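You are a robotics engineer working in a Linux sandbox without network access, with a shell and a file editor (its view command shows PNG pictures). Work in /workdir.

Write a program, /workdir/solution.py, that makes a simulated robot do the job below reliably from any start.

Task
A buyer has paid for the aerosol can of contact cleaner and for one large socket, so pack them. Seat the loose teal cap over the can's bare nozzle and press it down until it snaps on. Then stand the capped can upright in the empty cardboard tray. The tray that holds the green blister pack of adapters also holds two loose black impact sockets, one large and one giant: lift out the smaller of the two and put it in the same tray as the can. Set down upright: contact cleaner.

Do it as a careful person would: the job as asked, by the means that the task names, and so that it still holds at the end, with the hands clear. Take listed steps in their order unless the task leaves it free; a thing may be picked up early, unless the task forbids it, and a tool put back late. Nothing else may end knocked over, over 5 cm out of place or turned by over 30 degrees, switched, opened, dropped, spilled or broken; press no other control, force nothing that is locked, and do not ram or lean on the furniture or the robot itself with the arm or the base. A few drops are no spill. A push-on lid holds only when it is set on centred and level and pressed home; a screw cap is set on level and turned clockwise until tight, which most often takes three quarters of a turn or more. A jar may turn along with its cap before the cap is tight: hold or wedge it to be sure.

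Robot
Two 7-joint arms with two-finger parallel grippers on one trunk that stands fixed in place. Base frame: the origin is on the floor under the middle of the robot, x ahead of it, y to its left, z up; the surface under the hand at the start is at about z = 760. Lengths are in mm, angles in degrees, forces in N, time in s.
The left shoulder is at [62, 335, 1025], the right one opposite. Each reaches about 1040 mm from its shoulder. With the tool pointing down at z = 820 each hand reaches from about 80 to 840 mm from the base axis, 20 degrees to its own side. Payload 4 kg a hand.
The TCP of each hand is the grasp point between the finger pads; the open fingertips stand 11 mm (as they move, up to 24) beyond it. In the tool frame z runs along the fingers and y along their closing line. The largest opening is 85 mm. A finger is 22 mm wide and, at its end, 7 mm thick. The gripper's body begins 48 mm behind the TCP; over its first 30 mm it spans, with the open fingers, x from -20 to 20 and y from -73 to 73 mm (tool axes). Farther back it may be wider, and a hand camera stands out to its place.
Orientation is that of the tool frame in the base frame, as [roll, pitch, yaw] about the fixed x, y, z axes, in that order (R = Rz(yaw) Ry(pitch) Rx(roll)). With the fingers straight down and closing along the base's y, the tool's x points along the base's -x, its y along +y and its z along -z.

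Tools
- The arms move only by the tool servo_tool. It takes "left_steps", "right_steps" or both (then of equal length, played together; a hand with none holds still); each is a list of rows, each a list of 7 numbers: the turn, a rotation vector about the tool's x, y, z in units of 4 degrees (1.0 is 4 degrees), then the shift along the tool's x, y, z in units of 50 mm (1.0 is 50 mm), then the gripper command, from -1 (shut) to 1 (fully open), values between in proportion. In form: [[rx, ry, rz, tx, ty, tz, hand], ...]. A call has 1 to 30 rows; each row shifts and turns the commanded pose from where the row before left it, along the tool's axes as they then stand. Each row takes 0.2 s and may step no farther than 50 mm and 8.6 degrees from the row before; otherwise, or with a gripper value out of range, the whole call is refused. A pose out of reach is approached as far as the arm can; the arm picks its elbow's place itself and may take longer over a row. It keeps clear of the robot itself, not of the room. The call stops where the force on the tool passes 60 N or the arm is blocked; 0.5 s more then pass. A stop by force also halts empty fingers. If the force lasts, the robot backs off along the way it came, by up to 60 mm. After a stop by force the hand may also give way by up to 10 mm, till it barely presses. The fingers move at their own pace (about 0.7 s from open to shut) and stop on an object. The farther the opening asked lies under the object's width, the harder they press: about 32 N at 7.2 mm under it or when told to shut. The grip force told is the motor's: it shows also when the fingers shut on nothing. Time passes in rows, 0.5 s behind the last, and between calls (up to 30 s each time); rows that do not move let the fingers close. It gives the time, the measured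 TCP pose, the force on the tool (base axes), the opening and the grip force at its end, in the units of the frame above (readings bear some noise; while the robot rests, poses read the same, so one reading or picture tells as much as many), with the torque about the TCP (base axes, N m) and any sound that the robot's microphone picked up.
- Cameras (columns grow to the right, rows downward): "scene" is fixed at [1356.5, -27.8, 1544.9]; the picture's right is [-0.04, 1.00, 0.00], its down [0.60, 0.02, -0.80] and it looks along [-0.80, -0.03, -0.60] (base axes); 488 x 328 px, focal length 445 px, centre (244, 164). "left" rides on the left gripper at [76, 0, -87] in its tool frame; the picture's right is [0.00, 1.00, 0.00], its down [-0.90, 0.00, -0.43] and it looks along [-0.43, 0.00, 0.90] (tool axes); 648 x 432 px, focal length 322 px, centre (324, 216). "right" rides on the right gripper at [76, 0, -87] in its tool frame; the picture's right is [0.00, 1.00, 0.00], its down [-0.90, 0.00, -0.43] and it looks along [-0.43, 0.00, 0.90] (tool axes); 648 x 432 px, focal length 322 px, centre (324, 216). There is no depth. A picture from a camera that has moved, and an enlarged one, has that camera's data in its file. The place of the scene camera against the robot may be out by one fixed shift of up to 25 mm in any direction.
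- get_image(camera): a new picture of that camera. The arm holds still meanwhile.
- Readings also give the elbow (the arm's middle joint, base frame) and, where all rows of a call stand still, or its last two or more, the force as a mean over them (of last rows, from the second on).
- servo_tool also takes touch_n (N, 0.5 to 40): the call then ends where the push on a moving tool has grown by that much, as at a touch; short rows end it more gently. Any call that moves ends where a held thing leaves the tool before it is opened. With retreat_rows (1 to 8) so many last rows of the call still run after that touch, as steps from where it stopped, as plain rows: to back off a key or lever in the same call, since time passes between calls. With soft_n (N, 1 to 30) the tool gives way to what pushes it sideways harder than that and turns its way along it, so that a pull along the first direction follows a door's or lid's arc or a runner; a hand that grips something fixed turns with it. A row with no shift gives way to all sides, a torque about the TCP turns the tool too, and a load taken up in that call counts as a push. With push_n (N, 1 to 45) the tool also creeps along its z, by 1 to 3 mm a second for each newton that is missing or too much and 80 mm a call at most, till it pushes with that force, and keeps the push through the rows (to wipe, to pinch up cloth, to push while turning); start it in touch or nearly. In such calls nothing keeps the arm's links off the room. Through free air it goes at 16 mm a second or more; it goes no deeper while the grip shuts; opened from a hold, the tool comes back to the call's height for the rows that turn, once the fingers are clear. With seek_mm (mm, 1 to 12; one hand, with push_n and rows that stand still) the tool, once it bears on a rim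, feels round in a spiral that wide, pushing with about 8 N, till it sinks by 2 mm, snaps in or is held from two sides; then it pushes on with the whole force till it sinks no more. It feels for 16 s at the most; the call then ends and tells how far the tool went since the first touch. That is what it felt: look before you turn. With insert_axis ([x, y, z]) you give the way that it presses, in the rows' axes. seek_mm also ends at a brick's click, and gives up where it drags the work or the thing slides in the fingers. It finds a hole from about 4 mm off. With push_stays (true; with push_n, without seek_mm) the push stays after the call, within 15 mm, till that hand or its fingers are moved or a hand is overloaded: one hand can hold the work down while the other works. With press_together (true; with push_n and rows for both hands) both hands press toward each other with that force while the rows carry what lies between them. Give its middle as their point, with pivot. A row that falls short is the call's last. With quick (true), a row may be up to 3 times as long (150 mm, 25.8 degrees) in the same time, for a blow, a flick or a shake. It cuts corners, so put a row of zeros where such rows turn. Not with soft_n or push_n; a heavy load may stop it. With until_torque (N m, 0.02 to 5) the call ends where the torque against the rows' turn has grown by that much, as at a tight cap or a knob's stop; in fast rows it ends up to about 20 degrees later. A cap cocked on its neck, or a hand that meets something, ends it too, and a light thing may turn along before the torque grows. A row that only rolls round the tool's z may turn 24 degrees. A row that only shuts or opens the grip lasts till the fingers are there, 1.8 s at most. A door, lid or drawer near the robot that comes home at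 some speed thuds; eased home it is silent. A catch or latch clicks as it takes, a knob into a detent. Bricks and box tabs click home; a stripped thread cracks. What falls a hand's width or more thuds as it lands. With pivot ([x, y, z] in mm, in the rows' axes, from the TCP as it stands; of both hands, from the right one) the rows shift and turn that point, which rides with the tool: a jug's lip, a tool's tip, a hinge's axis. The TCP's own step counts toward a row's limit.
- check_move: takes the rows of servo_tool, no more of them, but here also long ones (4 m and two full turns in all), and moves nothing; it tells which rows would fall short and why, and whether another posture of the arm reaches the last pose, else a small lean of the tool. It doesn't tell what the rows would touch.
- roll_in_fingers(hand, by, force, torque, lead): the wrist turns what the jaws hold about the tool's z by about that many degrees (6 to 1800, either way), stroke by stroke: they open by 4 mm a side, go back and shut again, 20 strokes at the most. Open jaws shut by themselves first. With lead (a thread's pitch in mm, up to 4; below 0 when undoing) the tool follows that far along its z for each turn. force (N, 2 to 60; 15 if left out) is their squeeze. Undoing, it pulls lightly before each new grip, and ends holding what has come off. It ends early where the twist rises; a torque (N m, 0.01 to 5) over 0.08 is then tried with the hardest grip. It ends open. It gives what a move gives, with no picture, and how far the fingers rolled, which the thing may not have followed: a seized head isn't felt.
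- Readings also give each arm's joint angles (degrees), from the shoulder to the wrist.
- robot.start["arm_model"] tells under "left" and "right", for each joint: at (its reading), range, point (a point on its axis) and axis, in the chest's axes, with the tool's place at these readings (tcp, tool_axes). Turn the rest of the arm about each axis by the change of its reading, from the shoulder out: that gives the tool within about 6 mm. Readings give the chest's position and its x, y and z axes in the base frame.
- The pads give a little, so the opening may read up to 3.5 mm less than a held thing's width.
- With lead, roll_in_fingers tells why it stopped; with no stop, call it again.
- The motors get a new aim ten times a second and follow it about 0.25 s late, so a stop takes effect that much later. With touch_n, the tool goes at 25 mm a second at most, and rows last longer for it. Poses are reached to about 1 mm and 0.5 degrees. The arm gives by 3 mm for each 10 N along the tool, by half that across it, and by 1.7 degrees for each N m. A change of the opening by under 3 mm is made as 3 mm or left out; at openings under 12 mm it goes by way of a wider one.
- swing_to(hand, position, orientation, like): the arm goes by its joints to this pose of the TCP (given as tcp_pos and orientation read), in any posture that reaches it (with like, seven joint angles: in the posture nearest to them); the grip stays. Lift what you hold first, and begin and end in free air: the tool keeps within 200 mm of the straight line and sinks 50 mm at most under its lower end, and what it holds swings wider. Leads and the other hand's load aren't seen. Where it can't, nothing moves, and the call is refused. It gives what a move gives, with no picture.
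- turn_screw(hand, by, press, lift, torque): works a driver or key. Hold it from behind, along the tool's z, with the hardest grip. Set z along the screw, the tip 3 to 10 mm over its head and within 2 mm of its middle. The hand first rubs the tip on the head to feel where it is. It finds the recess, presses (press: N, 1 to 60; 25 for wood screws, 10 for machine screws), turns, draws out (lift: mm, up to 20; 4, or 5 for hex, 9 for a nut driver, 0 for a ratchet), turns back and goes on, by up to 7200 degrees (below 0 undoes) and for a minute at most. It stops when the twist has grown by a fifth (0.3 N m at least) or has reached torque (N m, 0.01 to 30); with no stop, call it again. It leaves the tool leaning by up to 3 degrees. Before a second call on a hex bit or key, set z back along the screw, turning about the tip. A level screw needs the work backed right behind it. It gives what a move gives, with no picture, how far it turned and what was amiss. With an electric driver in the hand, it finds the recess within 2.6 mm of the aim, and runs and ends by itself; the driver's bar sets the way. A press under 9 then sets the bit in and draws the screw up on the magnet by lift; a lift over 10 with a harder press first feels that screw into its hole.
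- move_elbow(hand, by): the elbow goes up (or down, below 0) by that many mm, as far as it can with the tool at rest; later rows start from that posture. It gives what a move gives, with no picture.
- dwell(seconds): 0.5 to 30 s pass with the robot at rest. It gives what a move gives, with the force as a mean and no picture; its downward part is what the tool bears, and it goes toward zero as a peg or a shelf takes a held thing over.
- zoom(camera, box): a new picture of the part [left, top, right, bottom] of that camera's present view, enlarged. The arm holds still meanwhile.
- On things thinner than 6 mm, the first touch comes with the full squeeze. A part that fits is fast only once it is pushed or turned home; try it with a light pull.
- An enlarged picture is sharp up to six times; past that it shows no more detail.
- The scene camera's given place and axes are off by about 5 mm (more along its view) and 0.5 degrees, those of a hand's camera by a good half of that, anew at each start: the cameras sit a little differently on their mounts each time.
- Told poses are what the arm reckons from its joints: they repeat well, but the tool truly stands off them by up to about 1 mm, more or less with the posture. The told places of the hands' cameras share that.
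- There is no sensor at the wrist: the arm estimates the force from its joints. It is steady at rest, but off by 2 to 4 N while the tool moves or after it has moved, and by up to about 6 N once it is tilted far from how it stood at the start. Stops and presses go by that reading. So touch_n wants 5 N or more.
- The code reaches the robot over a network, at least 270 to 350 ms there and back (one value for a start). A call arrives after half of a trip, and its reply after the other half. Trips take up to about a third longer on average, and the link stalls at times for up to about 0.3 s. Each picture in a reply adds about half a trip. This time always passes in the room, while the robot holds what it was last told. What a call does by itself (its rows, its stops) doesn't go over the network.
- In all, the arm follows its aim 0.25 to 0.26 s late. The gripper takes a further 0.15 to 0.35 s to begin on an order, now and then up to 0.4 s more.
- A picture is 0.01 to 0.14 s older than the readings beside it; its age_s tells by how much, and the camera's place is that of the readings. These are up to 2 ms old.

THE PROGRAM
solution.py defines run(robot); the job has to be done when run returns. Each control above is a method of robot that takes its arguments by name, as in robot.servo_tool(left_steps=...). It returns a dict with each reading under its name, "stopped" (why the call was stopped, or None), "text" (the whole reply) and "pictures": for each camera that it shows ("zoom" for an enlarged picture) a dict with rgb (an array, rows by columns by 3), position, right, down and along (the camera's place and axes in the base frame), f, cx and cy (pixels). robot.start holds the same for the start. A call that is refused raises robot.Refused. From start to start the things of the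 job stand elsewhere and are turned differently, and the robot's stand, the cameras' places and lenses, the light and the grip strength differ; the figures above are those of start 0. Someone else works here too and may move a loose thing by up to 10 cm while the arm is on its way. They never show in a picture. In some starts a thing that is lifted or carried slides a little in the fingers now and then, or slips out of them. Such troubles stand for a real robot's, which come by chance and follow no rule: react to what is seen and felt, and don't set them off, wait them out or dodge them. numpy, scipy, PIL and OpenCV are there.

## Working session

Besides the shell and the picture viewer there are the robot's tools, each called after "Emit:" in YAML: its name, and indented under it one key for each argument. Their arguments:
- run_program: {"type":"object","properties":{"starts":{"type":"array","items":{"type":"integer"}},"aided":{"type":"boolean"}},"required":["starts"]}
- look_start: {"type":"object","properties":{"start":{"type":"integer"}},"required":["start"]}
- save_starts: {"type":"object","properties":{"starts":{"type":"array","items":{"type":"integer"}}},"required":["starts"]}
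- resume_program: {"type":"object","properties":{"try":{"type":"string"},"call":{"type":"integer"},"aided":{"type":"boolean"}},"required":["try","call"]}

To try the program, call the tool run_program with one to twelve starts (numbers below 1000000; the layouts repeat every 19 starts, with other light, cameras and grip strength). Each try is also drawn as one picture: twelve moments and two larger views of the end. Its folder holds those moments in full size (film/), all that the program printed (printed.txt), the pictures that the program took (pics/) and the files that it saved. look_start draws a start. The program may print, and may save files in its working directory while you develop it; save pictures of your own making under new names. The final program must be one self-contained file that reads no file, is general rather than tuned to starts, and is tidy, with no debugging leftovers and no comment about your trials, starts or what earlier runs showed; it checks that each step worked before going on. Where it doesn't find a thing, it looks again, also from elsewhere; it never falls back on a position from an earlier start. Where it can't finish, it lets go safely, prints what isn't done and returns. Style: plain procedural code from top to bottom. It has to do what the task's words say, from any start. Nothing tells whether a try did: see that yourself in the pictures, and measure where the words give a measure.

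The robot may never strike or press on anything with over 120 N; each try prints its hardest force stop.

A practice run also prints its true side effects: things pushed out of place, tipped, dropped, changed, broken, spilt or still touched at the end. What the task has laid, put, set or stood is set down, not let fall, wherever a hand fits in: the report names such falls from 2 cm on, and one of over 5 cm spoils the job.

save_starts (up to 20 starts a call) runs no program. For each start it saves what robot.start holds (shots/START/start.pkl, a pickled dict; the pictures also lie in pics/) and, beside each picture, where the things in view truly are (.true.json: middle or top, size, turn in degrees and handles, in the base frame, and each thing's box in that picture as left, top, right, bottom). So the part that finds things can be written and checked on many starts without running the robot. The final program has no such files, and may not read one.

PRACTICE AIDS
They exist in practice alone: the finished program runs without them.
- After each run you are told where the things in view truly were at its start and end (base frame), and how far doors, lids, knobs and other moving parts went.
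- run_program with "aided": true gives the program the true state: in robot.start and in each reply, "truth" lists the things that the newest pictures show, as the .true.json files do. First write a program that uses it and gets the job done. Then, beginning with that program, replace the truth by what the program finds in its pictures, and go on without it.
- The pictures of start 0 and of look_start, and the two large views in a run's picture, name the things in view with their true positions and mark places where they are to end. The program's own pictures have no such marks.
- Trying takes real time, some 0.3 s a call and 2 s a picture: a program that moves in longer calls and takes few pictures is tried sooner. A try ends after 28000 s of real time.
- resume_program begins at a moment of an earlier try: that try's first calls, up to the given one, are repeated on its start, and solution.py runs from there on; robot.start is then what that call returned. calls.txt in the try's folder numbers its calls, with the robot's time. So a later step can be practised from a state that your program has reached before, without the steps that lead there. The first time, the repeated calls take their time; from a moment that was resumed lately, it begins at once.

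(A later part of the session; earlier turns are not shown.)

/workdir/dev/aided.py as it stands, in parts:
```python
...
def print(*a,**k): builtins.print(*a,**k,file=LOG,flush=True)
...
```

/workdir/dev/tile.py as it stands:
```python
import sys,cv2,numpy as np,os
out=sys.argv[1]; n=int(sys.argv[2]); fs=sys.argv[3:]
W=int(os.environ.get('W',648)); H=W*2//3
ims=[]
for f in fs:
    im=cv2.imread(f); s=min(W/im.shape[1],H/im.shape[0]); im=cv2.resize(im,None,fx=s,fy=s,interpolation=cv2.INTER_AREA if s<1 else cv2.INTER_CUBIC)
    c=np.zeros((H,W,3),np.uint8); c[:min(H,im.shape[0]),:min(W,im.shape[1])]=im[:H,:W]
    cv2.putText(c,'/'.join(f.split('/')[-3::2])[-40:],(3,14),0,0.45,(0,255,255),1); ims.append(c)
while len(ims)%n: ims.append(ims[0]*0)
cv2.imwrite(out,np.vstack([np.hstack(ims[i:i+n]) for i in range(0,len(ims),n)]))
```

Emit:
run_program:
  starts: [2,3,4,5,6,7,8,9,10,11]
  aided: true

```text
start 2: the program ran to its end; ended at 135 s after 76 calls; force stops 0; side effects: none; picture: runs/006_start2/film.png
truly, at the start (base frame, mm): contact cleaner can middle [499.0, -78.0, 841.0], turned 40.0 degrees; sold tray top [800.0, -260.0, 764.0], turned -90.0 degrees; large impact socket middle [637.0, 325.0, 792.0], turned -52.0 degrees; lid middle [510.0, -250.0, 783.0], turned -90.0 degrees; socket middle [468.0, 161.0, 794.0], turned -21.0 degrees; impact socket middle [480.0, 86.0, 794.0], turned -34.0 degrees; socket middle [537.0, 180.0, 796.0], turned -86.0 degrees; sliding t-bar middle [604.0, 234.0, 838.0], turned 175.0 degrees; sliding head middle [617.0, 233.0, 838.0], slid to 0.0 (shut -171.0, open 197.0); impact socket middle [570.0, 105.0, 796.0], turned -4.0 degrees; impact socket middle [597.0, 166.0, 795.0], turned -17.0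 degrees; heavy socket tray middle [601.0, 118.0, 790.0], turned -90.0 degrees; drive adapter middle [687.0, 201.0, 827.0], turned -6.0 degrees; impact socket middle [648.0, 186.0, 790.0], turned -59.0 degrees; impact socket middle [663.0, 74.0, 794.0], turned -57.0 degrees; giant impact socket middle [561.0, 364.0, 806.0], turned -122.0 degrees
truly, at the end (base frame, mm): contact cleaner can middle [819.0, -259.0, 844.0], turned 15.0 degrees; large impact socket middle [714.0, -260.0, 792.0], turned -60.0 degrees; lid middle [819.0, -259.0, 916.0], turned -95.0 degrees; socket middle [468.0, 161.0, 794.0], turned -21.0 degrees; sliding t-bar middle [604.0, 234.0, 838.0], turned 175.0 degrees; socket middle [537.0, 180.0, 796.0], turned -86.0 degrees; sliding head middle [617.0, 233.0, 838.0], slid to 0.0 (shut -171.0, open 197.0); impact socket middle [480.0, 86.0, 794.0], turned -34.0 degrees; sold tray middle [800.0, -260.0, 787.0], turned -90.0 degrees; impact socket middle [570.0, 105.0, 796.0], turned -4.0 degrees; impact socket middle [597.0, 166.0, 795.0], turned -17.0 degrees; giant impact socket middle [561.0, 364.0, 806.0], turned -122.0 degrees; drive adapter middle [687.0, 201.0, 827.0], turned -6.0 degrees; heavy socket tray middle [601.0, 118.0, 790.0], turned -90.0 degrees; impact socket middle [648.0, 186.0, 790.0], turned -59.0 degrees; extension bar middle [644.0, 222.0, 774.0], turned 178.0 degrees
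truly, parts that move: sliding head slides from -171 (shut) to 197 (open) mm: 0 at the start, 0 to 0 on the way, 0 at the end

start 3: the program ran to its end; ended at 134 s after 76 calls; force stops 0; side effects: none; picture: runs/006_start3/film.png
truly, at the start (base frame, mm): contact cleaner can middle [465.0, -119.0, 841.0], turned -89.0 degrees; sold tray top [750.0, -260.0, 764.0], turned -90.0 degrees; large impact socket middle [587.0, 325.0, 792.0], turned -52.0 degrees; sliding t-bar middle [554.0, 234.0, 838.0], turned 175.0 degrees; sliding head middle [567.0, 233.0, 838.0], slid to 0.0 (shut -171.0, open 197.0); socket middle [418.0, 161.0, 794.0], turned -21.0 degrees; socket middle [487.0, 180.0, 796.0], turned -86.0 degrees; impact socket middle [430.0, 86.0, 794.0], turned -34.0 degrees; impact socket middle [520.0, 105.0, 796.0], turned -4.0 degrees; impact socket middle [547.0, 166.0, 795.0], turned -17.0 degrees; lid middle [460.0, -250.0, 783.0], turned -90.0 degrees; drive adapter middle [637.0, 201.0, 827.0], turned -6.0 degrees; heavy socket tray middle [551.0, 118.0, 790.0], turned -90.0 degrees; impact socket middle [598.0, 186.0, 790.0], turned -59.0 degrees; impact socket middle [613.0, 74.0, 794.0], turned -57.0 degrees; impact socket middle [637.0, 136.0, 794.0], turned -26.0 degrees
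truly, at the end (base frame, mm): contact cleaner can middle [770.0, -261.0, 844.0], turned -110.0 degrees; large impact socket middle [664.0, -259.0, 792.0], turned -63.0 degrees; lid middle [770.0, -261.0, 916.0], turned 8.0 degrees; sliding t-bar middle [554.0, 234.0, 838.0], turned 175.0 degrees; sliding head middle [567.0, 233.0, 838.0], slid to 0.0 (shut -171.0, open 197.0); socket middle [487.0, 180.0, 796.0], turned -86.0 degrees; socket middle [418.0, 161.0, 794.0], turned -21.0 degrees; impact socket middle [547.0, 166.0, 795.0], turned -17.0 degrees; impact socket middle [520.0, 105.0, 796.0], turned -4.0 degrees; impact socket middle [430.0, 86.0, 794.0], turned -34.0 degrees; sold tray middle [750.0, -260.0, 787.0], turned -90.0 degrees; drive adapter middle [637.0, 201.0, 827.0], turned -6.0 degrees; impact socket middle [598.0, 186.0, 790.0], turned -59.0 degrees; giant impact socket middle [511.0, 364.0, 806.0], turned -122.0 degrees; heavy socket tray middle [551.0, 118.0, 790.0], turned -90.0 degrees; extension bar middle [594.0, 222.0, 774.0], turned 178.0 degrees
truly, parts that move: sliding head slides from -171 (shut) to 197 (open) mm: 0 at the start, 0 to 0 on the way, 0 at the end

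start 4: the program ran to its end; ended at 132 s after 76 calls; force stops 0; side effects: none; picture: runs/006_start4/film.png
truly, at the start (base frame, mm): contact cleaner can middle [524.0, -252.0, 841.0], turned -136.0 degrees; sold tray top [850.0, -360.0, 764.0], turned -90.0 degrees; large impact socket middle [687.0, 225.0, 792.0], turned -52.0 degrees; impact socket middle [530.0, -14.0, 794.0], turned -34.0 degrees; socket middle [518.0, 61.0, 794.0], turned -21.0 degrees; impact socket middle [620.0, 5.0, 796.0], turned -4.0 degrees; socket middle [587.0, 80.0, 796.0], turned -86.0 degrees; sliding t-bar middle [654.0, 134.0, 838.0], turned 175.0 degrees; sliding head middle [667.0, 133.0, 838.0], slid to 0.0 (shut -171.0, open 197.0); impact socket middle [647.0, 66.0, 795.0], turned -17.0 degrees; heavy socket tray middle [651.0, 19.0, 790.0], turned -90.0 degrees; drive adapter middle [737.0, 101.0, 827.0], turned -6.0 degrees; impact socket middle [713.0, -26.0, 794.0], turned -57.0 degrees; impact socket middle [698.0, 86.0, 790.0], turned -59.0 degrees; impact socket middle [737.0, 36.0, 794.0], turned -26.0 degrees; extension bar middle [694.0, 122.0, 774.0], turned 178.0 degrees
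truly, at the end (base frame, mm): contact cleaner can middle [870.0, -360.0, 844.0], turned -145.0 degrees; large impact socket middle [765.0, -360.0, 792.0], turned -55.0 degrees; lid middle [870.0, -360.0, 916.0], turned -20.0 degrees; sold tray middle [850.0, -360.0, 787.0], turned -90.0 degrees; socket middle [518.0, 61.0, 794.0], turned -21.0 degrees; sliding t-bar middle [654.0, 134.0, 838.0], turned 175.0 degrees; giant impact socket middle [611.0, 264.0, 806.0], turned -122.0 degrees; sliding head middle [667.0, 133.0, 838.0], slid to 0.0 (shut -171.0, open 197.0); socket middle [587.0, 80.0, 796.0], turned -86.0 degrees; adapter set pack middle [673.0, 358.0, 846.0], turned -103.0 degrees; impact socket middle [530.0, -14.0, 794.0], turned -34.0 degrees; impact socket middle [647.0, 66.0, 795.0], turned -17.0 degrees; impact socket tray middle [669.0, 299.0, 804.0], turned -90.0 degrees; ratchet handle middle [845.0, -575.0, 777.0], turned 0.0 degrees; impact socket middle [620.0, 5.0, 796.0], turned -4.0 degrees; drive adapter middle [737.0, 101.0, 827.0], turned -6.0 degrees
truly, parts that move: sliding head slides from -171 (shut) to 197 (open) mm: 0 at the start, 0 to 0 on the way, 0 at the end

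start 5: the program ran to its end; ended at 153 s after 92 calls; force stops 0; side effects: none; picture: runs/006_start5/film.png
truly, at the start (base frame, mm): contact cleaner can middle [569.0, -147.0, 841.0], turned -19.0 degrees; sold tray top [800.0, -310.0, 764.0], turned -90.0 degrees; large impact socket middle [637.0, 275.0, 792.0], turned -52.0 degrees; socket middle [468.0, 111.0, 794.0], turned -21.0 degrees; impact socket middle [480.0, 36.0, 794.0], turned -34.0 degrees; lid middle [510.0, -300.0, 783.0], turned -90.0 degrees; socket middle [537.0, 130.0, 796.0], turned -86.0 degrees; impact socket middle [570.0, 55.0, 796.0], turned -4.0 degrees; sliding t-bar middle [604.0, 184.0, 838.0], turned 175.0 degrees; sliding head middle [617.0, 183.0, 838.0], slid to 0.0 (shut -171.0, open 197.0); impact socket middle [597.0, 116.0, 795.0], turned -17.0 degrees; heavy socket tray middle [601.0, 68.0, 790.0], turned -90.0 degrees; drive adapter middle [687.0, 151.0, 827.0], turned -6.0 degrees; impact socket middle [648.0, 136.0, 790.0], turned -59.0 degrees; impact socket middle [663.0, 24.0, 794.0], turned -57.0 degrees
truly, at the end (base frame, mm): contact cleaner can middle [821.0, -310.0, 844.0], turned -37.0 degrees; sold tray top [800.0, -310.0, 764.0], turned -90.0 degrees; large impact socket middle [716.0, -309.0, 792.0], turned -67.0 degrees; lid middle [821.0, -310.0, 916.0], turned 30.0 degrees; sliding t-bar middle [604.0, 184.0, 838.0], turned 175.0 degrees; sliding head middle [617.0, 183.0, 838.0], slid to 0.0 (shut -171.0, open 197.0); socket middle [468.0, 111.0, 794.0], turned -21.0 degrees; socket middle [537.0, 130.0, 796.0], turned -86.0 degrees; sold tray middle [800.0, -310.0, 787.0], turned -90.0 degrees; giant impact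 socket middle [561.0, 314.0, 806.0], turned -122.0 degrees; impact socket middle [480.0, 36.0, 794.0], turned -34.0 degrees; impact socket middle [597.0, 116.0, 795.0], turned -17.0 degrees; impact socket middle [570.0, 55.0, 796.0], turned -4.0 degrees; drive adapter middle [687.0, 151.0, 827.0], turned -6.0 degrees; impact socket middle [648.0, 136.0, 790.0], turned -59.0 degrees; heavy socket tray middle [601.0, 68.0, 790.0], turned -90.0 degrees
truly, parts that move: sliding head slides from -171 (shut) to 197 (open) mm: 0 at the start, 0 to 0 on the way, 0 at the end

start 6: the program ran to its end; ended at 138 s after 76 calls; force stops 0; side effects: none; picture: runs/006_start6/film.png
truly, at the start (base frame, mm): contact cleaner can middle [653.0, -411.0, 841.0], turned 176.0 degrees; sold tray top [877.0, -383.0, 764.0], turned -87.0 degrees; large impact socket middle [637.0, 225.0, 792.0], turned -52.0 degrees; impact socket middle [570.0, 5.0, 796.0], turned -4.0 degrees; impact socket middle [480.0, -14.0, 794.0], turned -34.0 degrees; sliding t-bar middle [604.0, 134.0, 838.0], turned 175.0 degrees; sliding head middle [617.0, 133.0, 838.0], slid to 0.0 (shut -171.0, open 197.0); socket middle [537.0, 80.0, 796.0], turned -86.0 degrees; lid middle [510.0, -350.0, 783.0], turned -90.0 degrees; impact socket middle [597.0, 66.0, 795.0], turned -17.0 degrees; socket middle [468.0, 61.0, 794.0], turned -21.0 degrees; impact socket middle [663.0, -26.0, 794.0], turned -57.0 degrees; drive adapter middle [687.0, 101.0, 827.0], turned -6.0 degrees; heavy socket tray middle [601.0, 19.0, 790.0], turned -90.0 degrees; impact socket middle [687.0, 36.0, 794.0], turned -26.0 degrees; impact socket middle [648.0, 86.0, 790.0], turned -59.0 degrees
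truly, at the end (base frame, mm): contact cleaner can middle [899.0, -382.0, 844.0], turned -180.0 degrees; large impact socket middle [791.0, -382.0, 792.0], turned -57.0 degrees; lid middle [899.0, -382.0, 916.0], turned 143.0 degrees; sliding t-bar middle [604.0, 134.0, 838.0], turned 175.0 degrees; sliding head middle [617.0, 133.0, 838.0], slid to 0.0 (shut -171.0, open 197.0); giant impact socket middle [561.0, 264.0, 806.0], turned -122.0 degrees; sold tray middle [877.0, -383.0, 787.0], turned -87.0 degrees; socket middle [468.0, 61.0, 794.0], turned -21.0 degrees; socket middle [537.0, 80.0, 796.0], turned -86.0 degrees; adapter set pack middle [623.0, 358.0, 846.0], turned -103.0 degrees; impact socket middle [597.0, 66.0, 795.0], turned -17.0 degrees; ratchet handle middle [795.0, -575.0, 777.0], turned 0.0 degrees; impact socket tray middle [619.0, 299.0, 804.0], turned -90.0 degrees; drive adapter middle [687.0, 101.0, 827.0], turned -6.0 degrees; impact socket middle [480.0, -14.0, 794.0], turned -34.0 degrees; impact socket middle [570.0, 5.0, 796.0], turned -4.0 degrees
truly, parts that move: sliding head slides from -171 (shut) to 197 (open) mm: 0 at the start, 0 to 0 on the way, 0 at the end

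start 7: the program ran to its end; ended at 130 s after 76 calls; force stops 0; side effects: none; picture: runs/006_start7/film.png
truly, at the start (base frame, mm): contact cleaner can middle [571.0, -400.0, 841.0], turned 74.0 degrees; sold tray top [850.0, -310.0, 764.0], turned -90.0 degrees; large impact socket middle [687.0, 275.0, 792.0], turned -52.0 degrees; lid middle [560.0, -300.0, 783.0], turned -90.0 degrees; impact socket middle [530.0, 36.0, 794.0], turned -34.0 degrees; socket middle [518.0, 111.0, 794.0], turned -21.0 degrees; impact socket middle [620.0, 55.0, 796.0], turned -4.0 degrees; socket middle [587.0, 130.0, 796.0], turned -86.0 degrees; sliding t-bar middle [654.0, 184.0, 838.0], turned 175.0 degrees; sliding head middle [667.0, 183.0, 838.0], slid to 0.0 (shut -171.0, open 197.0); impact socket middle [647.0, 116.0, 795.0], turned -17.0 degrees; heavy socket tray middle [651.0, 68.0, 790.0], turned -90.0 degrees; impact socket middle [713.0, 24.0, 794.0], turned -57.0 degrees
truly, at the end (base frame, mm): contact cleaner can middle [871.0, -310.0, 844.0], turned 81.0 degrees; large impact socket middle [764.0, -311.0, 792.0], turned -57.0 degrees; lid middle [871.0, -310.0, 916.0], turned 173.0 degrees; socket middle [518.0, 111.0, 794.0], turned -21.0 degrees; sold tray middle [850.0, -310.0, 787.0], turned -90.0 degrees; sliding t-bar middle [654.0, 184.0, 838.0], turned 175.0 degrees; socket middle [587.0, 130.0, 796.0], turned -86.0 degrees; sliding head middle [667.0, 183.0, 838.0], slid to 0.0 (shut -171.0, open 197.0); impact socket middle [530.0, 36.0, 794.0], turned -34.0 degrees; giant impact socket middle [611.0, 314.0, 806.0], turned -122.0 degrees; impact socket middle [647.0, 116.0, 795.0], turned -17.0 degrees;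 impact socket middle [620.0, 55.0, 796.0], turned -4.0 degrees; ratchet handle middle [845.0, -525.0, 777.0], turned 0.0 degrees; drive adapter middle [737.0, 151.0, 827.0], turned -6.0 degrees; impact socket middle [698.0, 136.0, 790.0], turned -59.0 degrees; heavy socket tray middle [651.0, 68.0, 790.0], turned -90.0 degrees
truly, parts that move: sliding head slides from -171 (shut) to 197 (open) mm: 0 at the start, 0 to 0 on the way, 0 at the end

start 8: the program ran to its end; ended at 149 s after 88 calls; force stops 0; side effects: none; picture: runs/006_start8/film.png
truly, at the start (base frame, mm): contact cleaner can middle [529.0, -243.0, 841.0], turned 87.0 degrees; sold tray top [750.0, -360.0, 764.0], turned -90.0 degrees; large impact socket middle [587.0, 225.0, 792.0], turned -52.0 degrees; sliding t-bar middle [554.0, 134.0, 838.0], turned 175.0 degrees; impact socket middle [430.0, -14.0, 794.0], turned -34.0 degrees; lid middle [460.0, -350.0, 783.0], turned -90.0 degrees; impact socket middle [520.0, 5.0, 796.0], turned -4.0 degrees; sliding head middle [567.0, 133.0, 838.0], slid to 0.0 (shut -171.0, open 197.0); socket middle [418.0, 61.0, 794.0], turned -21.0 degrees; socket middle [487.0, 80.0, 796.0], turned -86.0 degrees; impact socket middle [547.0, 66.0, 795.0], turned -17.0 degrees; drive adapter middle [637.0, 101.0, 827.0], turned -6.0 degrees; impact socket middle [613.0, -26.0, 794.0], turned -57.0 degrees; heavy socket tray middle [551.0, 19.0, 790.0], turned -90.0 degrees; impact socket middle [598.0, 86.0, 790.0], turned -59.0 degrees; impact socket middle [637.0, 36.0, 794.0], turned -26.0 degrees
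truly, at the end (base frame, mm): contact cleaner can middle [769.0, -360.0, 844.0], turned 78.0 degrees; large impact socket middle [665.0, -359.0, 792.0], turned -59.0 degrees; lid middle [769.0, -360.0, 916.0], turned 34.0 degrees; sliding t-bar middle [554.0, 134.0, 838.0], turned 175.0 degrees; sliding head middle [567.0, 133.0, 838.0], slid to 0.0 (shut -171.0, open 197.0); giant impact socket middle [511.0, 264.0, 806.0], turned -122.0 degrees; socket middle [487.0, 80.0, 796.0], turned -86.0 degrees; sold tray middle [750.0, -360.0, 787.0], turned -90.0 degrees; socket middle [418.0, 61.0, 794.0], turned -21.0 degrees; adapter set pack middle [573.0, 358.0, 846.0], turned -103.0 degrees; drive adapter middle [637.0, 101.0, 827.0], turned -6.0 degrees; impact socket middle [547.0, 66.0, 795.0], turned -17.0 degrees; impact socket tray middle [569.0, 299.0, 804.0], turned -90.0 degrees; impact socket middle [598.0, 86.0, 790.0], turned -59.0 degrees; impact socket middle [520.0, 5.0, 796.0], turned -4.0 degrees; extension bar middle [594.0, 122.0, 774.0], turned 178.0 degrees
truly, parts that move: sliding head slides from -171 (shut) to 197 (open) mm: 0 at the start, 0 to 0 on the way, 0 at the end

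start 9: the program ran to its end; ended at 153 s after 102 calls; force stops 0; side effects: lubricant can tipped; socket large tipped; picture: runs/006_start9/film.png
truly, at the start (base frame, mm): contact cleaner can middle [527.0, -155.0, 841.0], turned 84.0 degrees; sold tray top [800.0, -260.0, 764.0], turned -90.0 degrees; large impact socket middle [637.0, 325.0, 792.0], turned -52.0 degrees; socket middle [468.0, 161.0, 794.0], turned -21.0 degrees; impact socket middle [480.0, 86.0, 794.0], turned -34.0 degrees; socket middle [537.0, 180.0, 796.0], turned -86.0 degrees; impact socket middle [570.0, 105.0, 796.0], turned -4.0 degrees; sliding t-bar middle [604.0, 234.0, 838.0], turned 175.0 degrees; sliding head middle [617.0, 233.0, 838.0], slid to 0.0 (shut -171.0, open 197.0); lid middle [510.0, -250.0, 783.0], turned -90.0 degrees; impact socket middle [597.0, 166.0, 795.0], turned -17.0 degrees; heavy socket tray middle [601.0, 118.0, 790.0], turned -90.0 degrees; drive adapter middle [687.0, 201.0, 827.0], turned -6.0 degrees; impact socket middle [648.0, 186.0, 790.0], turned -59.0 degrees; impact socket middle [663.0, 74.0, 794.0], turned -57.0 degrees; impact socket middle [687.0, 136.0, 794.0], turned -26.0 degrees
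truly, at the end (base frame, mm): contact cleaner can middle [630.0, -64.0, 793.0], turned -77.0 degrees; sold tray top [814.0, -264.0, 764.0], turned -92.0 degrees; large impact socket middle [730.0, -264.0, 793.0], turned 95.0 degrees; socket middle [468.0, 161.0, 794.0], turned -21.0 degrees; sliding t-bar middle [604.0, 234.0, 838.0], turned 175.0 degrees; socket middle [537.0, 180.0, 796.0], turned -86.0 degrees; sliding head middle [617.0, 233.0, 838.0], slid to 0.0 (shut -171.0, open 197.0); impact socket middle [480.0, 86.0, 794.0], turned -34.0 degrees; impact socket middle [570.0, 105.0, 796.0], turned -4.0 degrees; impact socket middle [597.0, 166.0, 795.0], turned -17.0 degrees; sold tray middle [814.0, -264.0, 787.0], turned -92.0 degrees; drive adapter middle [687.0, 201.0, 827.0], turned -6.0 degrees; giant impact socket middle [561.0, 364.0, 806.0], turned -122.0 degrees; heavy socket tray middle [601.0, 118.0, 790.0], turned -90.0 degrees; impact socket middle [648.0, 186.0, 790.0], turned -59.0 degrees; lid middle [700.0, -48.0, 793.0], turned -77.0 degrees
truly, parts that move: sliding head slides from -171 (shut) to 197 (open) mm: 0 at the start, 0 to 0 on the way, 0 at the end

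start 10: the program ran to its end; ended at 127 s after 76 calls; force stops 0; side effects: none; picture: runs/006_start10/film.png
truly, at the start (base frame, mm): contact cleaner can middle [701.0, -176.0, 841.0], turned -89.0 degrees; sold tray top [750.0, -360.0, 764.0], turned -90.0 degrees; large impact socket middle [587.0, 225.0, 792.0], turned -52.0 degrees; lid middle [460.0, -350.0, 783.0], turned -90.0 degrees; sliding t-bar middle [554.0, 134.0, 838.0], turned 175.0 degrees; sliding head middle [567.0, 133.0, 838.0], slid to 0.0 (shut -171.0, open 197.0); socket middle [487.0, 80.0, 796.0], turned -86.0 degrees; socket middle [418.0, 61.0, 794.0], turned -21.0 degrees; impact socket middle [520.0, 5.0, 796.0], turned -4.0 degrees; impact socket middle [430.0, -14.0, 794.0], turned -34.0 degrees; impact socket middle [547.0, 66.0, 795.0], turned -17.0 degrees; drive adapter middle [637.0, 101.0, 827.0], turned -6.0 degrees; heavy socket tray middle [551.0, 19.0, 790.0], turned -90.0 degrees; impact socket middle [598.0, 86.0, 790.0], turned -59.0 degrees; impact socket middle [613.0, -26.0, 794.0], turned -57.0 degrees; impact socket middle [637.0, 36.0, 794.0], turned -26.0 degrees
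truly, at the end (base frame, mm): contact cleaner can middle [769.0, -359.0, 844.0], turned -105.0 degrees; large impact socket middle [666.0, -360.0, 792.0], turned -59.0 degrees; lid middle [769.0, -359.0, 916.0], turned -90.0 degrees; sliding t-bar middle [554.0, 134.0, 838.0], turned 175.0 degrees; sliding head middle [567.0, 133.0, 838.0], slid to 0.0 (shut -171.0, open 197.0); giant impact socket middle [511.0, 264.0, 806.0], turned -122.0 degrees; socket middle [487.0, 80.0, 796.0], turned -86.0 degrees; sold tray middle [750.0, -360.0, 787.0], turned -90.0 degrees; socket middle [418.0, 61.0, 794.0], turned -21.0 degrees; adapter set pack middle [573.0, 358.0, 846.0], turned -103.0 degrees; drive adapter middle [637.0, 101.0, 827.0], turned -6.0 degrees; impact socket middle [547.0, 66.0, 795.0], turned -17.0 degrees; impact socket tray middle [569.0, 299.0, 804.0], turned -90.0 degrees; impact socket middle [598.0, 86.0, 790.0], turned -59.0 degrees; impact socket middle [520.0, 5.0, 796.0], turned -4.0 degrees; extension bar middle [594.0, 122.0, 774.0], turned 178.0 degrees
truly, parts that move: sliding head slides from -171 (shut) to 197 (open) mm: 0 at the start, 0 to 0 on the way, 0 at the end

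start 11: the program ran to its end; ended at 132 s after 76 calls; force stops 0; side effects: none; picture: runs/006_start11/film.png
truly, at the start (base frame, mm): contact cleaner can middle [629.0, -74.0, 841.0], turned 106.0 degrees; sold tray top [850.0, -260.0, 764.0], turned -90.0 degrees; large impact socket middle [687.0, 325.0, 792.0], turned -52.0 degrees; lid middle [560.0, -250.0, 783.0], turned -90.0 degrees; socket middle [518.0, 161.0, 794.0], turned -21.0 degrees; impact socket middle [530.0, 86.0, 794.0], turned -34.0 degrees; socket middle [587.0, 180.0, 796.0], turned -86.0 degrees; sliding t-bar middle [654.0, 234.0, 838.0], turned 175.0 degrees; impact socket middle [620.0, 105.0, 796.0], turned -4.0 degrees; sliding head middle [667.0, 233.0, 838.0], slid to 0.0 (shut -171.0, open 197.0); impact socket middle [647.0, 166.0, 795.0], turned -17.0 degrees; heavy socket tray middle [651.0, 118.0, 790.0], turned -90.0 degrees; drive adapter middle [737.0, 201.0, 827.0], turned -6.0 degrees; impact socket middle [698.0, 186.0, 790.0], turned -59.0 degrees; giant impact socket middle [611.0, 364.0, 806.0], turned -122.0 degrees; impact socket middle [713.0, 74.0, 794.0], turned -57.0 degrees
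truly, at the end (base frame, mm): contact cleaner can middle [869.0, -260.0, 844.0], turned 87.0 degrees; large impact socket middle [764.0, -260.0, 792.0], turned -57.0 degrees; lid middle [869.0, -260.0, 916.0], turned -95.0 degrees; socket middle [518.0, 161.0, 794.0], turned -21.0 degrees; sold tray middle [850.0, -260.0, 787.0], turned -90.0 degrees; socket middle [587.0, 180.0, 796.0], turned -86.0 degrees; impact socket middle [530.0, 86.0, 794.0], turned -34.0 degrees; sliding t-bar middle [654.0, 234.0, 838.0], turned 175.0 degrees; sliding head middle [667.0, 233.0, 838.0], slid to 0.0 (shut -171.0, open 197.0); impact socket middle [620.0, 105.0, 796.0], turned -4.0 degrees; impact socket middle [647.0, 166.0, 795.0], turned -17.0 degrees; giant impact socket middle [611.0, 364.0, 806.0], turned -122.0 degrees; ratchet handle middle [845.0, -475.0, 777.0], turned 0.0 degrees; heavy socket tray middle [651.0, 118.0, 790.0], turned -90.0 degrees; drive adapter middle [737.0, 201.0, 827.0], turned -6.0 degrees; impact socket middle [698.0, 186.0, 790.0], turned -59.0 degrees
truly, parts that move: sliding head slides from -171 (shut) to 197 (open) mm: 0 at the start, 0 to 0 on the way, 0 at the end
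```

```bash
cd /workdir; cat > dev/slips.py <<'E'
import sys,glob,pickle,numpy as np
for d in sys.argv[1:]:
    out=[]
    for f in sorted(glob.glob(d+'/s*.pkl')):
        s=pickle.load(open(f,'rb')); tag=f.split('/')[-1][4:-4]
        n={'cap_held':'lid','can_off':'lid','can_over':'lid','can_held':'lid','can_tray':'lid','sock_held':'sock','sock_relay':'sock','sock2_held':'sock','sock_tray':'sock'}.get(tag)
        if n:
            o=s['T'][n]['c']-s['r'][s['cam']+'_tcp_pos']
            out.append('%s %d,%d,%d/%d'%(tag,*np.round(o),s['T'][n]['tilt']))
    print(d[-7:],' | '.join(out))
E
python3 dev/slips.py runs/005* runs/006*; for s in 5 8 9; do echo == $s; grep -v "^grip" runs/006_start$s/log.txt | sed -e 's/J \[[^]]*\] el [0-9]*//' -e 's/stopped in row.*now l/TOUCH/' | cut -c1-130 > /tmp/l$s; done; sed -n 1,42p /tmp/l9
```

```text
_start0 cap_held 0,0,-15/1 | can_off 0,0,-21/1 | can_over -1,0,-21/1 | can_held 0,0,7/0 | can_tray 1,0,7/1 | sock_held 0,0,-18/0 | sock_relay -1,0,-19/0 | sock2_held 0,1,-9/0 | sock_tray 0,0,-11/1
_start1 cap_held 1,0,-15/1 | can_off 1,0,-14/0 | can_over 0,0,-15/0 | can_held 1,1,7/1 | can_tray -2,0,6/1 | sock_held 0,0,-18/0 | sock_relay 1,-1,-17/1 | sock2_held -1,0,-10/0 | sock_tray -2,0,-12/1
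start10 cap_held 1,-1,-15/0 | can_off 1,-2,-14/0 | can_over 1,0,-16/1 | can_held 0,-1,7/1 | can_tray -1,-1,7/0 | sock_held 0,0,-17/1 | sock_relay -1,-1,-17/0 | sock2_held 1,0,-8/1 | sock_tray 1,0,-9/0
start11 cap_held -1,0,-14/0 | can_off -1,-1,-14/0 | can_over 0,-1,-14/0 | can_held 0,0,8/0 | can_tray -1,0,7/1 | sock_held -1,1,-17/0 | sock_relay -1,0,-17/0 | sock2_held 0,-1,-9/0 | sock_tray -1,0,-9/1
_start2 cap_held 1,0,-16/0 | can_off 0,0,-16/0 | can_over 0,0,-16/0 | can_held 1,0,6/0 | can_tray 0,0,6/0 | sock_held 0,-1,-18/0 | sock_relay 0,-1,-15/0 | sock2_held -1,0,-9/0 | sock_tray -1,-1,-8/0
_start3 cap_held 0,0,-15/1 | can_off 1,1,-15/0 | can_over 1,2,-15/1 | can_held 0,0,7/1 | can_tray 0,2,6/0 | sock_held -1,-1,-18/0 | sock_relay -2,0,-18/0 | sock2_held 0,1,-9/0 | sock_tray -1,1,-9/0
_start4 cap_held 0,1,-15/1 | can_off 0,0,-15/0 | can_over -1,0,-15/1 | can_held 0,0,7/0 | can_tray -1,0,6/0 | sock_held 1,0,-18/1 | sock_relay 0,0,-17/0 | sock2_held 1,0,-8/0 | sock_tray 0,0,-10/1
_start5 cap_held 1,1,-15/0 | can_off -2,-18,-202/0 | can_over -57,-138,-192/0 | cap_held 1,0,-14/0 | can_off 1,0,-15/0 | can_over 1,0,-15/0 | can_held 0,0,7/0 | can_tray 0,0,7/0 | sock_held 0,0,-18/1 | sock_relay 0,0,-24/0 | sock2_held 0,0,-7/0 | sock_tray 1,0,-10/1
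_start6 cap_held 0,1,-15/0 | can_off 0,1,-22/0 | can_over 1,0,-21/0 | can_held 1,0,6/0 | can_tray -1,0,3/1 | sock_held 0,0,-17/1 | sock_relay 0,-1,-17/0 | sock2_held 0,0,-9/0 | sock_tray -1,0,-9/0
_start7 cap_held 0,0,-14/0 | can_off 0,0,-15/1 | can_over -1,1,-14/0 | can_held 0,0,7/1 | can_tray 0,-1,6/0 | sock_held 1,0,-17/0 | sock_relay -1,0,-17/0 | sock2_held 0,-1,-8/0 | sock_tray -1,-1,-6/0
_start8 cap_held 0,0,-31/0 | cap_held 0,-2,-14/0 | can_off 1,0,-15/0 | can_over 0,0,-14/0 | can_held 1,0,6/0 | can_tray 0,-1,6/0 | sock_held -1,0,-18/0 | sock_relay -1,1,-18/0 | sock2_held 1,0,-10/0 | sock_tray 0,1,-9/0
_start9 cap_held 1,0,-14/0 | cap_held 1,1,-14/0 | can_off -1,0,-23/0 | can_over 0,0,-22/0 | can_held 0,0,7/0 | can_held 70,20,-132/90 | can_held 70,21,-132/90 | sock_held 1,0,-17/0 | sock_relay 1,0,-18/0 | sock2_held 1,0,-7/89 | sock_tray 1,0,-14/92
== 5
== 8
== 9
swing left 8.4 [519.6, 289.8, 1099.6] [-7.0, 3.7, -14.8, 98.4, 5.4, 53.1, -9.7] [83.9, 339.0, 1445.0] None
swing right 16.2 [500.1, -280.1, 1100.1] [-1.0, 1.1, -10.3, 100.9, 5.3, 53.4, -11.4] [66.8, -335.9, 1446.0] None
go right [ 720. -300. 1100.]   t 19.4 [720.4, -300.3, 1098.5] F [-0.5, -0.7, 0.2] gap 85.1 0.0   
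go right [ 510. -250.  980.]   t 23.5 [509.4, -249.5, 981.3] F [-0.4, -0.9, 1.4] gap 85.1 0.1   
go right [ 510. -250.  850.]   t 25.6 [510.7, -249.7, 850.4] F [-1.1, -0.5, -0.5] gap 85.1 0.1   
go right [ 510. -250.  797.]   t 27.5 [509.0, -249.5, 796.1] F [-1.4, 0.7, 0.1] gap 85.1 0.1   
go right [ 510. -250.  815.]   t 30.5 [510.0, -249.6, 815.0] F [-0.1, -0.3, 1.0] gap 63.6 0.5   
      MOVED lid [ 510. -250.  783.] -> [ 511. -250.  801.] tilt 0 yaw -90.0
go right [ 511. -250.  980.]   t 34.5 [510.7, -251.5, 980.0] F [-0.2, 0.2, -0.5] gap 85.1 0.0   
go right [ 511. -250.  980.]   t 35.5 [511.3, -249.5, 979.6] F [0.0, 1.2, -0.9] gap 85.1 0.0   
      MOVED lid [ 511. -250.  801.] -> [ 511. -250.  783.] tilt 0 yaw -88.0
go right [ 511. -250.  850.]   t 37.6 [511.7, -249.8, 849.8] F [-2.0, 1.8, -0.1] gap 85.1 0.0   
go right [ 511. -250.  797.]   t 39.6 [510.5, -250.4, 797.6] F [0.1, 0.4, 0.4] gap 85.1 0.1   
go right [ 511. -250.  815.]   t 42.8 [511.0, -250.2, 814.4] F [-1.0, -1.5, 0.2] gap 62.2 6.5   
      MOVED lid [ 511. -250.  783.] -> [ 512. -249.  800.] tilt 0 yaw -88.0
go right [ 512. -249.  985.]   t 45.3 [512.7, -247.9, 985.4] F [-0.1, 0.8, -1.3] gap 62.2 6.4   
go right [ 484.9 -170.9  985. ]   t 49.2 [485.0, -171.0, 984.8] F [-0.1, -0.5, 1.0] gap 62.2 7.1   
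      MOVED lid [ 512. -249.  800.] -> [ 484. -171.  962.] tilt 0 yaw 31.0
go right [ 527. -155.  975.]   t 50.8 [527.3, -154.7, 974.5] F [0.6, -0.4, 1.7] gap 62.2 6.8   
      MOVED lid [ 484. -171.  962.] -> [ 527. -155.  952.] tilt 0 yaw 32.0
off [0.3 0.3 0. ]
go right [ 527.3 -154.7  942. ]   t 52.5 [527.4, -155.2, 942.8] F [-1.0, -0.5, 0.5] gap 64.4 12.6   
go right [ 527.3 -154.7  915. ]   t 57.2 [528.4, -154.2, 925.4] F [0.0, 0.9, 17.9] gap 64.8 28.9   snap
go right [ 527. -155. 1000.]   t 60.5 [526.1, -155.6, 989.3] F [-0.8, -0.4, 1.4] gap 84.7 0.0   
      MOVED lid [ 527. -155.  952.] -> [ 527. -155.  913.] tilt 0 yaw 32.0
go right [ 527. -155.  990.]   t 62.6 [527.5, -154.6, 989.7] F [-1.4, 0.5, -0.2] gap 84.7 0.0   
go right [ 527. -155.  906.]   t 64.7 [526.8, -154.9, 907.0] F [-0.6, -0.3, 1.1] gap 84.7 0.1   
go right [ 527. -155.  925.]   t 67.3 [526.9, -154.6, 923.9] F [-0.5, 1.9, -3.0] gap 65.1 28.9   
      MOVED can [ 527. -155.  841.] -> [ 528. -155.  858.] tilt 0 yaw 84.0
      MOVED lid [ 527. -155.  913.] -> [ 527. -155.  931.] tilt 0 yaw 31.0
go right [ 528. -155.  985.]   t 69.2 [528.5, -155.6, 986.0] F [-2.2, 0.0, 0.6] gap 50.0 0.0  stopped in row 2 (right hand): the h
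      MOVED can [ 528. -155.  858.] -> [586. -63. 793.] tilt 90 yaw -74.0
      MOVED tray [ 800. -260.  764.] -> [ 814. -264.  764.] tilt None yaw -92.0
      MOVED lid [ 527. -155.  931.] -> [656. -42. 793.] tilt 90 yaw -74.0
go right [586. -63. 990.]   t 73.4 [586.2, -63.0, 989.2] F [-1.4, 1.1, 0.0] gap 84.7 0.0   
go right [586. -63. 906.]   t 75.5 [586.5, -63.2, 906.6] F [-0.4, 0.2, 2.3] gap 84.7 0.1   
go right [586. -63. 925.]   t 78.2 [585.9, -62.5, 924.7] F [-0.9, 0.9, -0.7] gap 50.0 0.1   
go right [586. -63. 985.]   t 79.8 [585.5, -64.0, 985.7] F [-0.1, -0.5, -0.8] gap 50.0 0.0   
go right [586. -63. 990.]   t 83.5 [586.5, -62.9, 990.1] F [-0.4, 0.7, -0.4] gap 84.7 0.0   
go right [586. -63. 906.]   t 85.6 [586.2, -62.8, 905.6] F [-0.8, 0.6, 1.0] gap 84.7 0.1   
go right [586. -63. 925.]   t 88.3 [586.0, -63.2, 925.2] F [-0.7, 0.0, 0.0] gap 50.0 0.0   
go right [586. -63. 985.]   t 90.1 [585.4, -63.5, 985.1] F [-0.5, 1.3, 0.9] gap 50.0 0.0   
```

```bash
cd /workdir; grep -h "the h" runs/006_start*/log.txt | cut -c1-300; echo; sed -n 42,70p /tmp/l9; echo 5; sed -n 6,20p /tmp/l5; echo 8;  sed -n 6,14p /tmp/l8; grep -n -A1 "^grip right 60" runs/006_start{5,8,9}/log.txt | cut -c1-230; W=486 python3 dev/tile.py dev/t.png 3 $(ls runs/006_start9/pics/*.png | grep -v /000_ | sed -n '13,16p;24,26p;28,29p')
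```

```text
go right [ 526.7 -162.3  985. ]   t 36.5 [514.3, -267.4, 984.6] F [0.0, -1.8, 1.6] gap 60.5 0.2 J [ 22  24  21  89  -9  69 -79] el 1407 stopped in row 5 (right hand): the held thing left the tool; the commanded pose is now the measured one thud
go right [ 460. -350.  815.]   t 31.3 [460.5, -349.7, 813.9] F [0.4, -0.9, 0.0] gap 63.7 2.3 J [   9   32   17  114  -15   36 -105] el 1380 stopped in row 1 (right hand): the held thing left the tool; the commanded pose is now the measured one 
go right [ 528. -155.  985.]   t 69.2 [528.5, -155.6, 986.0] F [-2.2, 0.0, 0.6] gap 50.0 0.0 J [  9  15 -14 107   7  33  -6] el 1431 stopped in row 2 (right hand): the held thing left the tool; the commanded pose is now the measured one 

go right [586. -63. 985.]   t 90.1 [585.4, -63.5, 985.1] F [-0.5, 1.3, 0.9] gap 50.0 0.0   
go right [ 450. -480. 1050.]   t 96.2 [448.0, -479.5, 1049.5] F [-1.2, 0.2, 1.4] gap 84.7 0.1   
go left [ 637.  325. 1000.]   t 98.0 [637.6, 325.0, 999.9] F [0.1, -0.9, -0.6] gap 85.1 0.0   
go left [637. 325. 880.]   t 102.3 [636.1, 325.5, 880.7] F [1.0, 0.2, 1.5] gap 74.4 0.1   
go left [637. 325. 808.]   t 106.7 [636.9, 325.3, 807.4] F [1.1, 0.2, 1.2] gap 74.4 0.1   
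go left [637. 325. 830.]   t 109.5 [638.3, 325.8, 828.8] F [1.1, 1.3, -6.6] gap 57.7 29.1   
      MOVED sock [637. 325. 792.] -> [639. 326. 812.] tilt 0 yaw -52.0
go left [639. 326. 950.]   t 111.7 [638.2, 326.5, 950.0] F [2.4, 0.0, -8.3] gap 57.7 29.2   
go left [491. -97. 950.]   t 115.7 [490.9, -96.6, 949.4] F [0.1, 0.8, -8.1] gap 57.4 29.2   
      MOVED sock [639. 326. 812.] -> [492. -97. 931.] tilt 0 yaw -41.0
go left [491. -97. 825.]   t 117.9 [494.0, -102.5, 846.2] F [-2.0, -1.7, 23.8] gap 63.3 28.5   
go left [491. -97. 785.]   t 119.7 [495.3, -102.1, 841.1] F [1.3, 0.9, -5.3] gap 67.3 27.3  TOUCHi 
go left [491. -97. 900.]   t 123.2 [491.4, -96.2, 900.4] F [0.5, 1.0, -0.8] gap 85.1 0.0   
      MOVED can [586. -63. 793.] -> [630. -64. 793.] tilt 90 yaw -77.0
      MOVED sock [492. -97. 931.] -> [475. -31. 789.] tilt 90 yaw 106.0
      MOVED lid [656. -42. 793.] -> [700. -48. 793.] tilt 90 yaw -77.0
go left [ 491.  -97. 1000.]   t 125.2 [490.7, -97.7, 1000.4] F [0.6, 0.5, 0.0] gap 85.1 0.1   
go left [ 450.  200. 1080.]   t 128.3 [451.4, 199.4, 1079.5] F [0.8, 0.3, -0.2] gap 85.1 0.0   
go right [ 475.  -31. 1000.]   t 131.7 [474.6, -30.2, 999.7] F [-0.3, 0.0, 1.0] gap 84.7 0.2   
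go right [475. -31. 870.]   t 133.8 [475.7, -31.9, 869.5] F [-1.7, 1.0, -0.9] gap 84.7 0.1   
go right [475. -31. 797.]   t 135.9 [473.6, -31.6, 799.1] F [0.0, 0.4, -2.8] gap 85.5 0.1   
go right [475. -31. 815.]   t 138.6 [473.6, -31.5, 810.3] F [-0.1, 1.8, -6.6] gap 58.5 28.7   
      MOVED sock [475. -31. 789.] -> [475. -31. 803.] tilt 89 yaw 125.0
go right [475. -31. 880.]   t 140.3 [475.0, -30.9, 883.2] F [-2.1, 1.0, -8.9] gap 58.5 28.8   
go right [ 729. -264.  880.]   t 143.0 [729.4, -263.8, 880.7] F [-1.6, 0.1, -6.4] gap 58.1 28.7   
      MOVED sock [475. -31. 803.] -> [ 730. -264.  867.] tilt 92 yaw 96.0
go right [ 729. -264.  820.]   t 144.7 [728.2, -263.4, 819.2] F [-0.3, -0.5, -4.9] gap 58.1 28.7   
go right [ 729. -264.  780.]   t 146.8 [728.2, -264.4, 810.4] F [-0.2, 0.2, -5.4] gap 58.1 28.6  TOUCH 
go right [ 698.9 -264.1  902.2]   t 150.0 [698.2, -263.8, 902.2] F [-0.4, 0.4, -1.4] gap 85.1 0.1   
5
go right [ 510. -300.  797.]   t 29.9 [510.2, -300.5, 796.9] F [0.8, 0.1, 0.9] gap 85.2 0.1   
go right [ 510. -300.  815.]   t 32.4 [509.1, -299.7, 814.1] F [0.2, -1.4, 0.1] gap 62.4 7.7   
      MOVED lid [ 510. -300.  783.] -> [ 510. -299.  799.] tilt 0 yaw -96.0
go right [ 510. -299.  985.]   t 34.8 [510.3, -299.7, 985.3] F [-1.4, -0.3, 1.3] gap 61.9 6.7   
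go right [ 526.7 -162.3  985. ]   t 36.5 [514.3, -267.4, 984.6] F [0.0, -1.8, 1.6] gap 60.5 0.2  stopped in row 5 (right hand): th
      MOVED lid [ 510. -299.  799.] -> [ 512. -285.  783.] tilt 0 yaw -85.0
go right [ 569. -147.  975.]   t 40.3 [568.9, -147.2, 975.3] F [0.0, -0.6, 1.7] gap 60.5 0.0   
go right [ 512. -285.  980.]   t 47.4 [512.1, -284.6, 979.4] F [-0.5, 0.6, -0.3] gap 85.2 0.1   
go right [ 512. -285.  850.]   t 49.4 [511.7, -285.7, 850.6] F [-1.4, 0.6, 0.8] gap 85.2 0.2   
go right [ 512. -285.  797.]   t 51.2 [512.1, -284.8, 796.4] F [-0.5, 0.6, -0.2] gap 85.2 0.0   
go right [ 512. -285.  815.]   t 53.8 [512.0, -285.7, 814.5] F [-1.3, 0.2, -1.4] gap 62.4 8.0   
      MOVED lid [ 512. -285.  783.] -> [ 513. -286.  800.] tilt 0 yaw -85.0
go right [ 513. -286.  985.]   t 56.8 [513.5, -285.8, 984.8] F [0.1, -0.4, -0.5] gap 62.4 8.4   
go right [ 526.7 -162.3  985. ]   t 61.7 [525.9, -161.7, 985.6] F [0.3, 0.5, -0.3] gap 62.4 8.7   
      MOVED lid [ 513. -286.  800.] -> [ 527. -162.  971.] tilt 0 yaw 47.0
8
go right [ 460. -350.  797.]   t 28.3 [459.9, -349.6, 797.3] F [1.3, -0.8, 0.4] gap 85.3 0.0   
go right [ 460. -350.  815.]   t 31.3 [460.5, -349.7, 813.9] F [0.4, -0.9, 0.0] gap 63.7 2.3  stopped in row 1 (right hand): the h
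go right [ 461. -350.  980.]   t 35.1 [460.5, -350.2, 981.0] F [0.9, -0.8, -0.2] gap 84.8 0.0   
go right [ 461. -350.  980.]   t 36.2 [461.7, -350.5, 979.6] F [0.4, -1.2, -0.5] gap 84.8 0.0   
go right [ 461. -349.  850.]   t 38.5 [460.1, -349.1, 849.4] F [1.2, -0.8, 0.5] gap 84.8 0.0   
go right [ 461. -349.  797.]   t 40.4 [461.1, -348.2, 797.5] F [2.3, 0.3, -0.4] gap 84.8 0.0   
go right [ 461. -349.  815.]   t 43.1 [460.8, -349.4, 814.0] F [0.8, -1.7, -0.3] gap 62.1 6.8   
      MOVED lid [ 461. -349.  783.] -> [ 461. -351.  800.] tilt 0 yaw -89.0
go right [ 461. -351.  985.]   t 45.8 [461.8, -351.1, 986.1] F [1.9, -0.3, 0.2] gap 62.1 7.0   
runs/006_start5/log.txt:7:grip right 60   t 31.4 [510.4, -300.5, 797.7] F [1.3, 0.3, 2.7] gap 62.9 8.8 J [ 18  39  22 105 -21  40 -95] el 1350  
runs/006_start5/log.txt-8-go right [ 510. -300.  815.]   t 32.4 [509.1, -299.7, 814.1] F [0.2, -1.4, 0.1] gap 62.4 7.7 J [ 19  37  23 105 -20  42 -96] el 1358  
--
runs/006_start5/log.txt:18:grip right 60   t 52.8 [512.2, -284.9, 797.1] F [-0.8, 0.7, 0.5] gap 62.4 8.5 J [ 21  40  22 104 -22  41 -99] el 1347  
runs/006_start5/log.txt-19-go right [ 512. -285.  815.]   t 53.8 [512.0, -285.7, 814.5] F [-1.3, 0.2, -1.4] gap 62.4 8.0 J [ 21  38  23 104 -21  43 -99] el 1356  
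--
runs/006_start8/log.txt:7:grip right 60   t 29.8 [459.9, -349.7, 798.0] F [1.2, -0.8, 2.5] gap 61.3 13.2 J [   9   34   17  115  -17   33 -103] el 1371  
runs/006_start8/log.txt-8-go right [ 460. -350.  815.]   t 31.3 [460.5, -349.7, 813.9] F [0.4, -0.9, 0.0] gap 63.7 2.3 J [   9   32   17  114  -15   36 -105] el 1380 stopped in row 1 (right hand): the held thing left the tool; the
--
runs/006_start8/log.txt:14:grip right 60   t 42.1 [460.9, -348.1, 797.8] F [2.0, 0.1, -0.2] gap 62.1 6.9 J [   9   34   17  115  -17   33 -103] el 1371  
runs/006_start8/log.txt-15-go right [ 461. -349.  815.]   t 43.1 [460.8, -349.4, 814.0] F [0.8, -1.7, -0.3] gap 62.1 6.8 J [  10   32   18  114  -16   36 -104] el 1378  
--
runs/006_start9/log.txt:7:grip right 60   t 29.5 [509.6, -249.9, 796.7] F [0.2, 0.7, 1.3] gap 62.2 7.2 J [  16   39   10  104  -10   39 -101] el 1352  
runs/006_start9/log.txt-8-go right [ 510. -250.  815.]   t 30.5 [510.0, -249.6, 815.0] F [-0.1, -0.3, 1.0] gap 63.6 0.5 J [  17   37   10  103   -9   42 -102] el 1361  
--
runs/006_start9/log.txt:16:grip right 60   t 41.8 [510.3, -250.4, 797.9] F [0.2, 0.8, 0.5] gap 62.2 6.2 J [  17   39   11  104  -11   39 -100] el 1353  
runs/006_start9/log.txt-17-go right [ 511. -250.  815.]   t 42.8 [511.0, -250.2, 814.4] F [-1.0, -1.5, 0.2] gap 62.2 6.5 J [  17   37   11  103  -11   41 -100] el 1360  
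```

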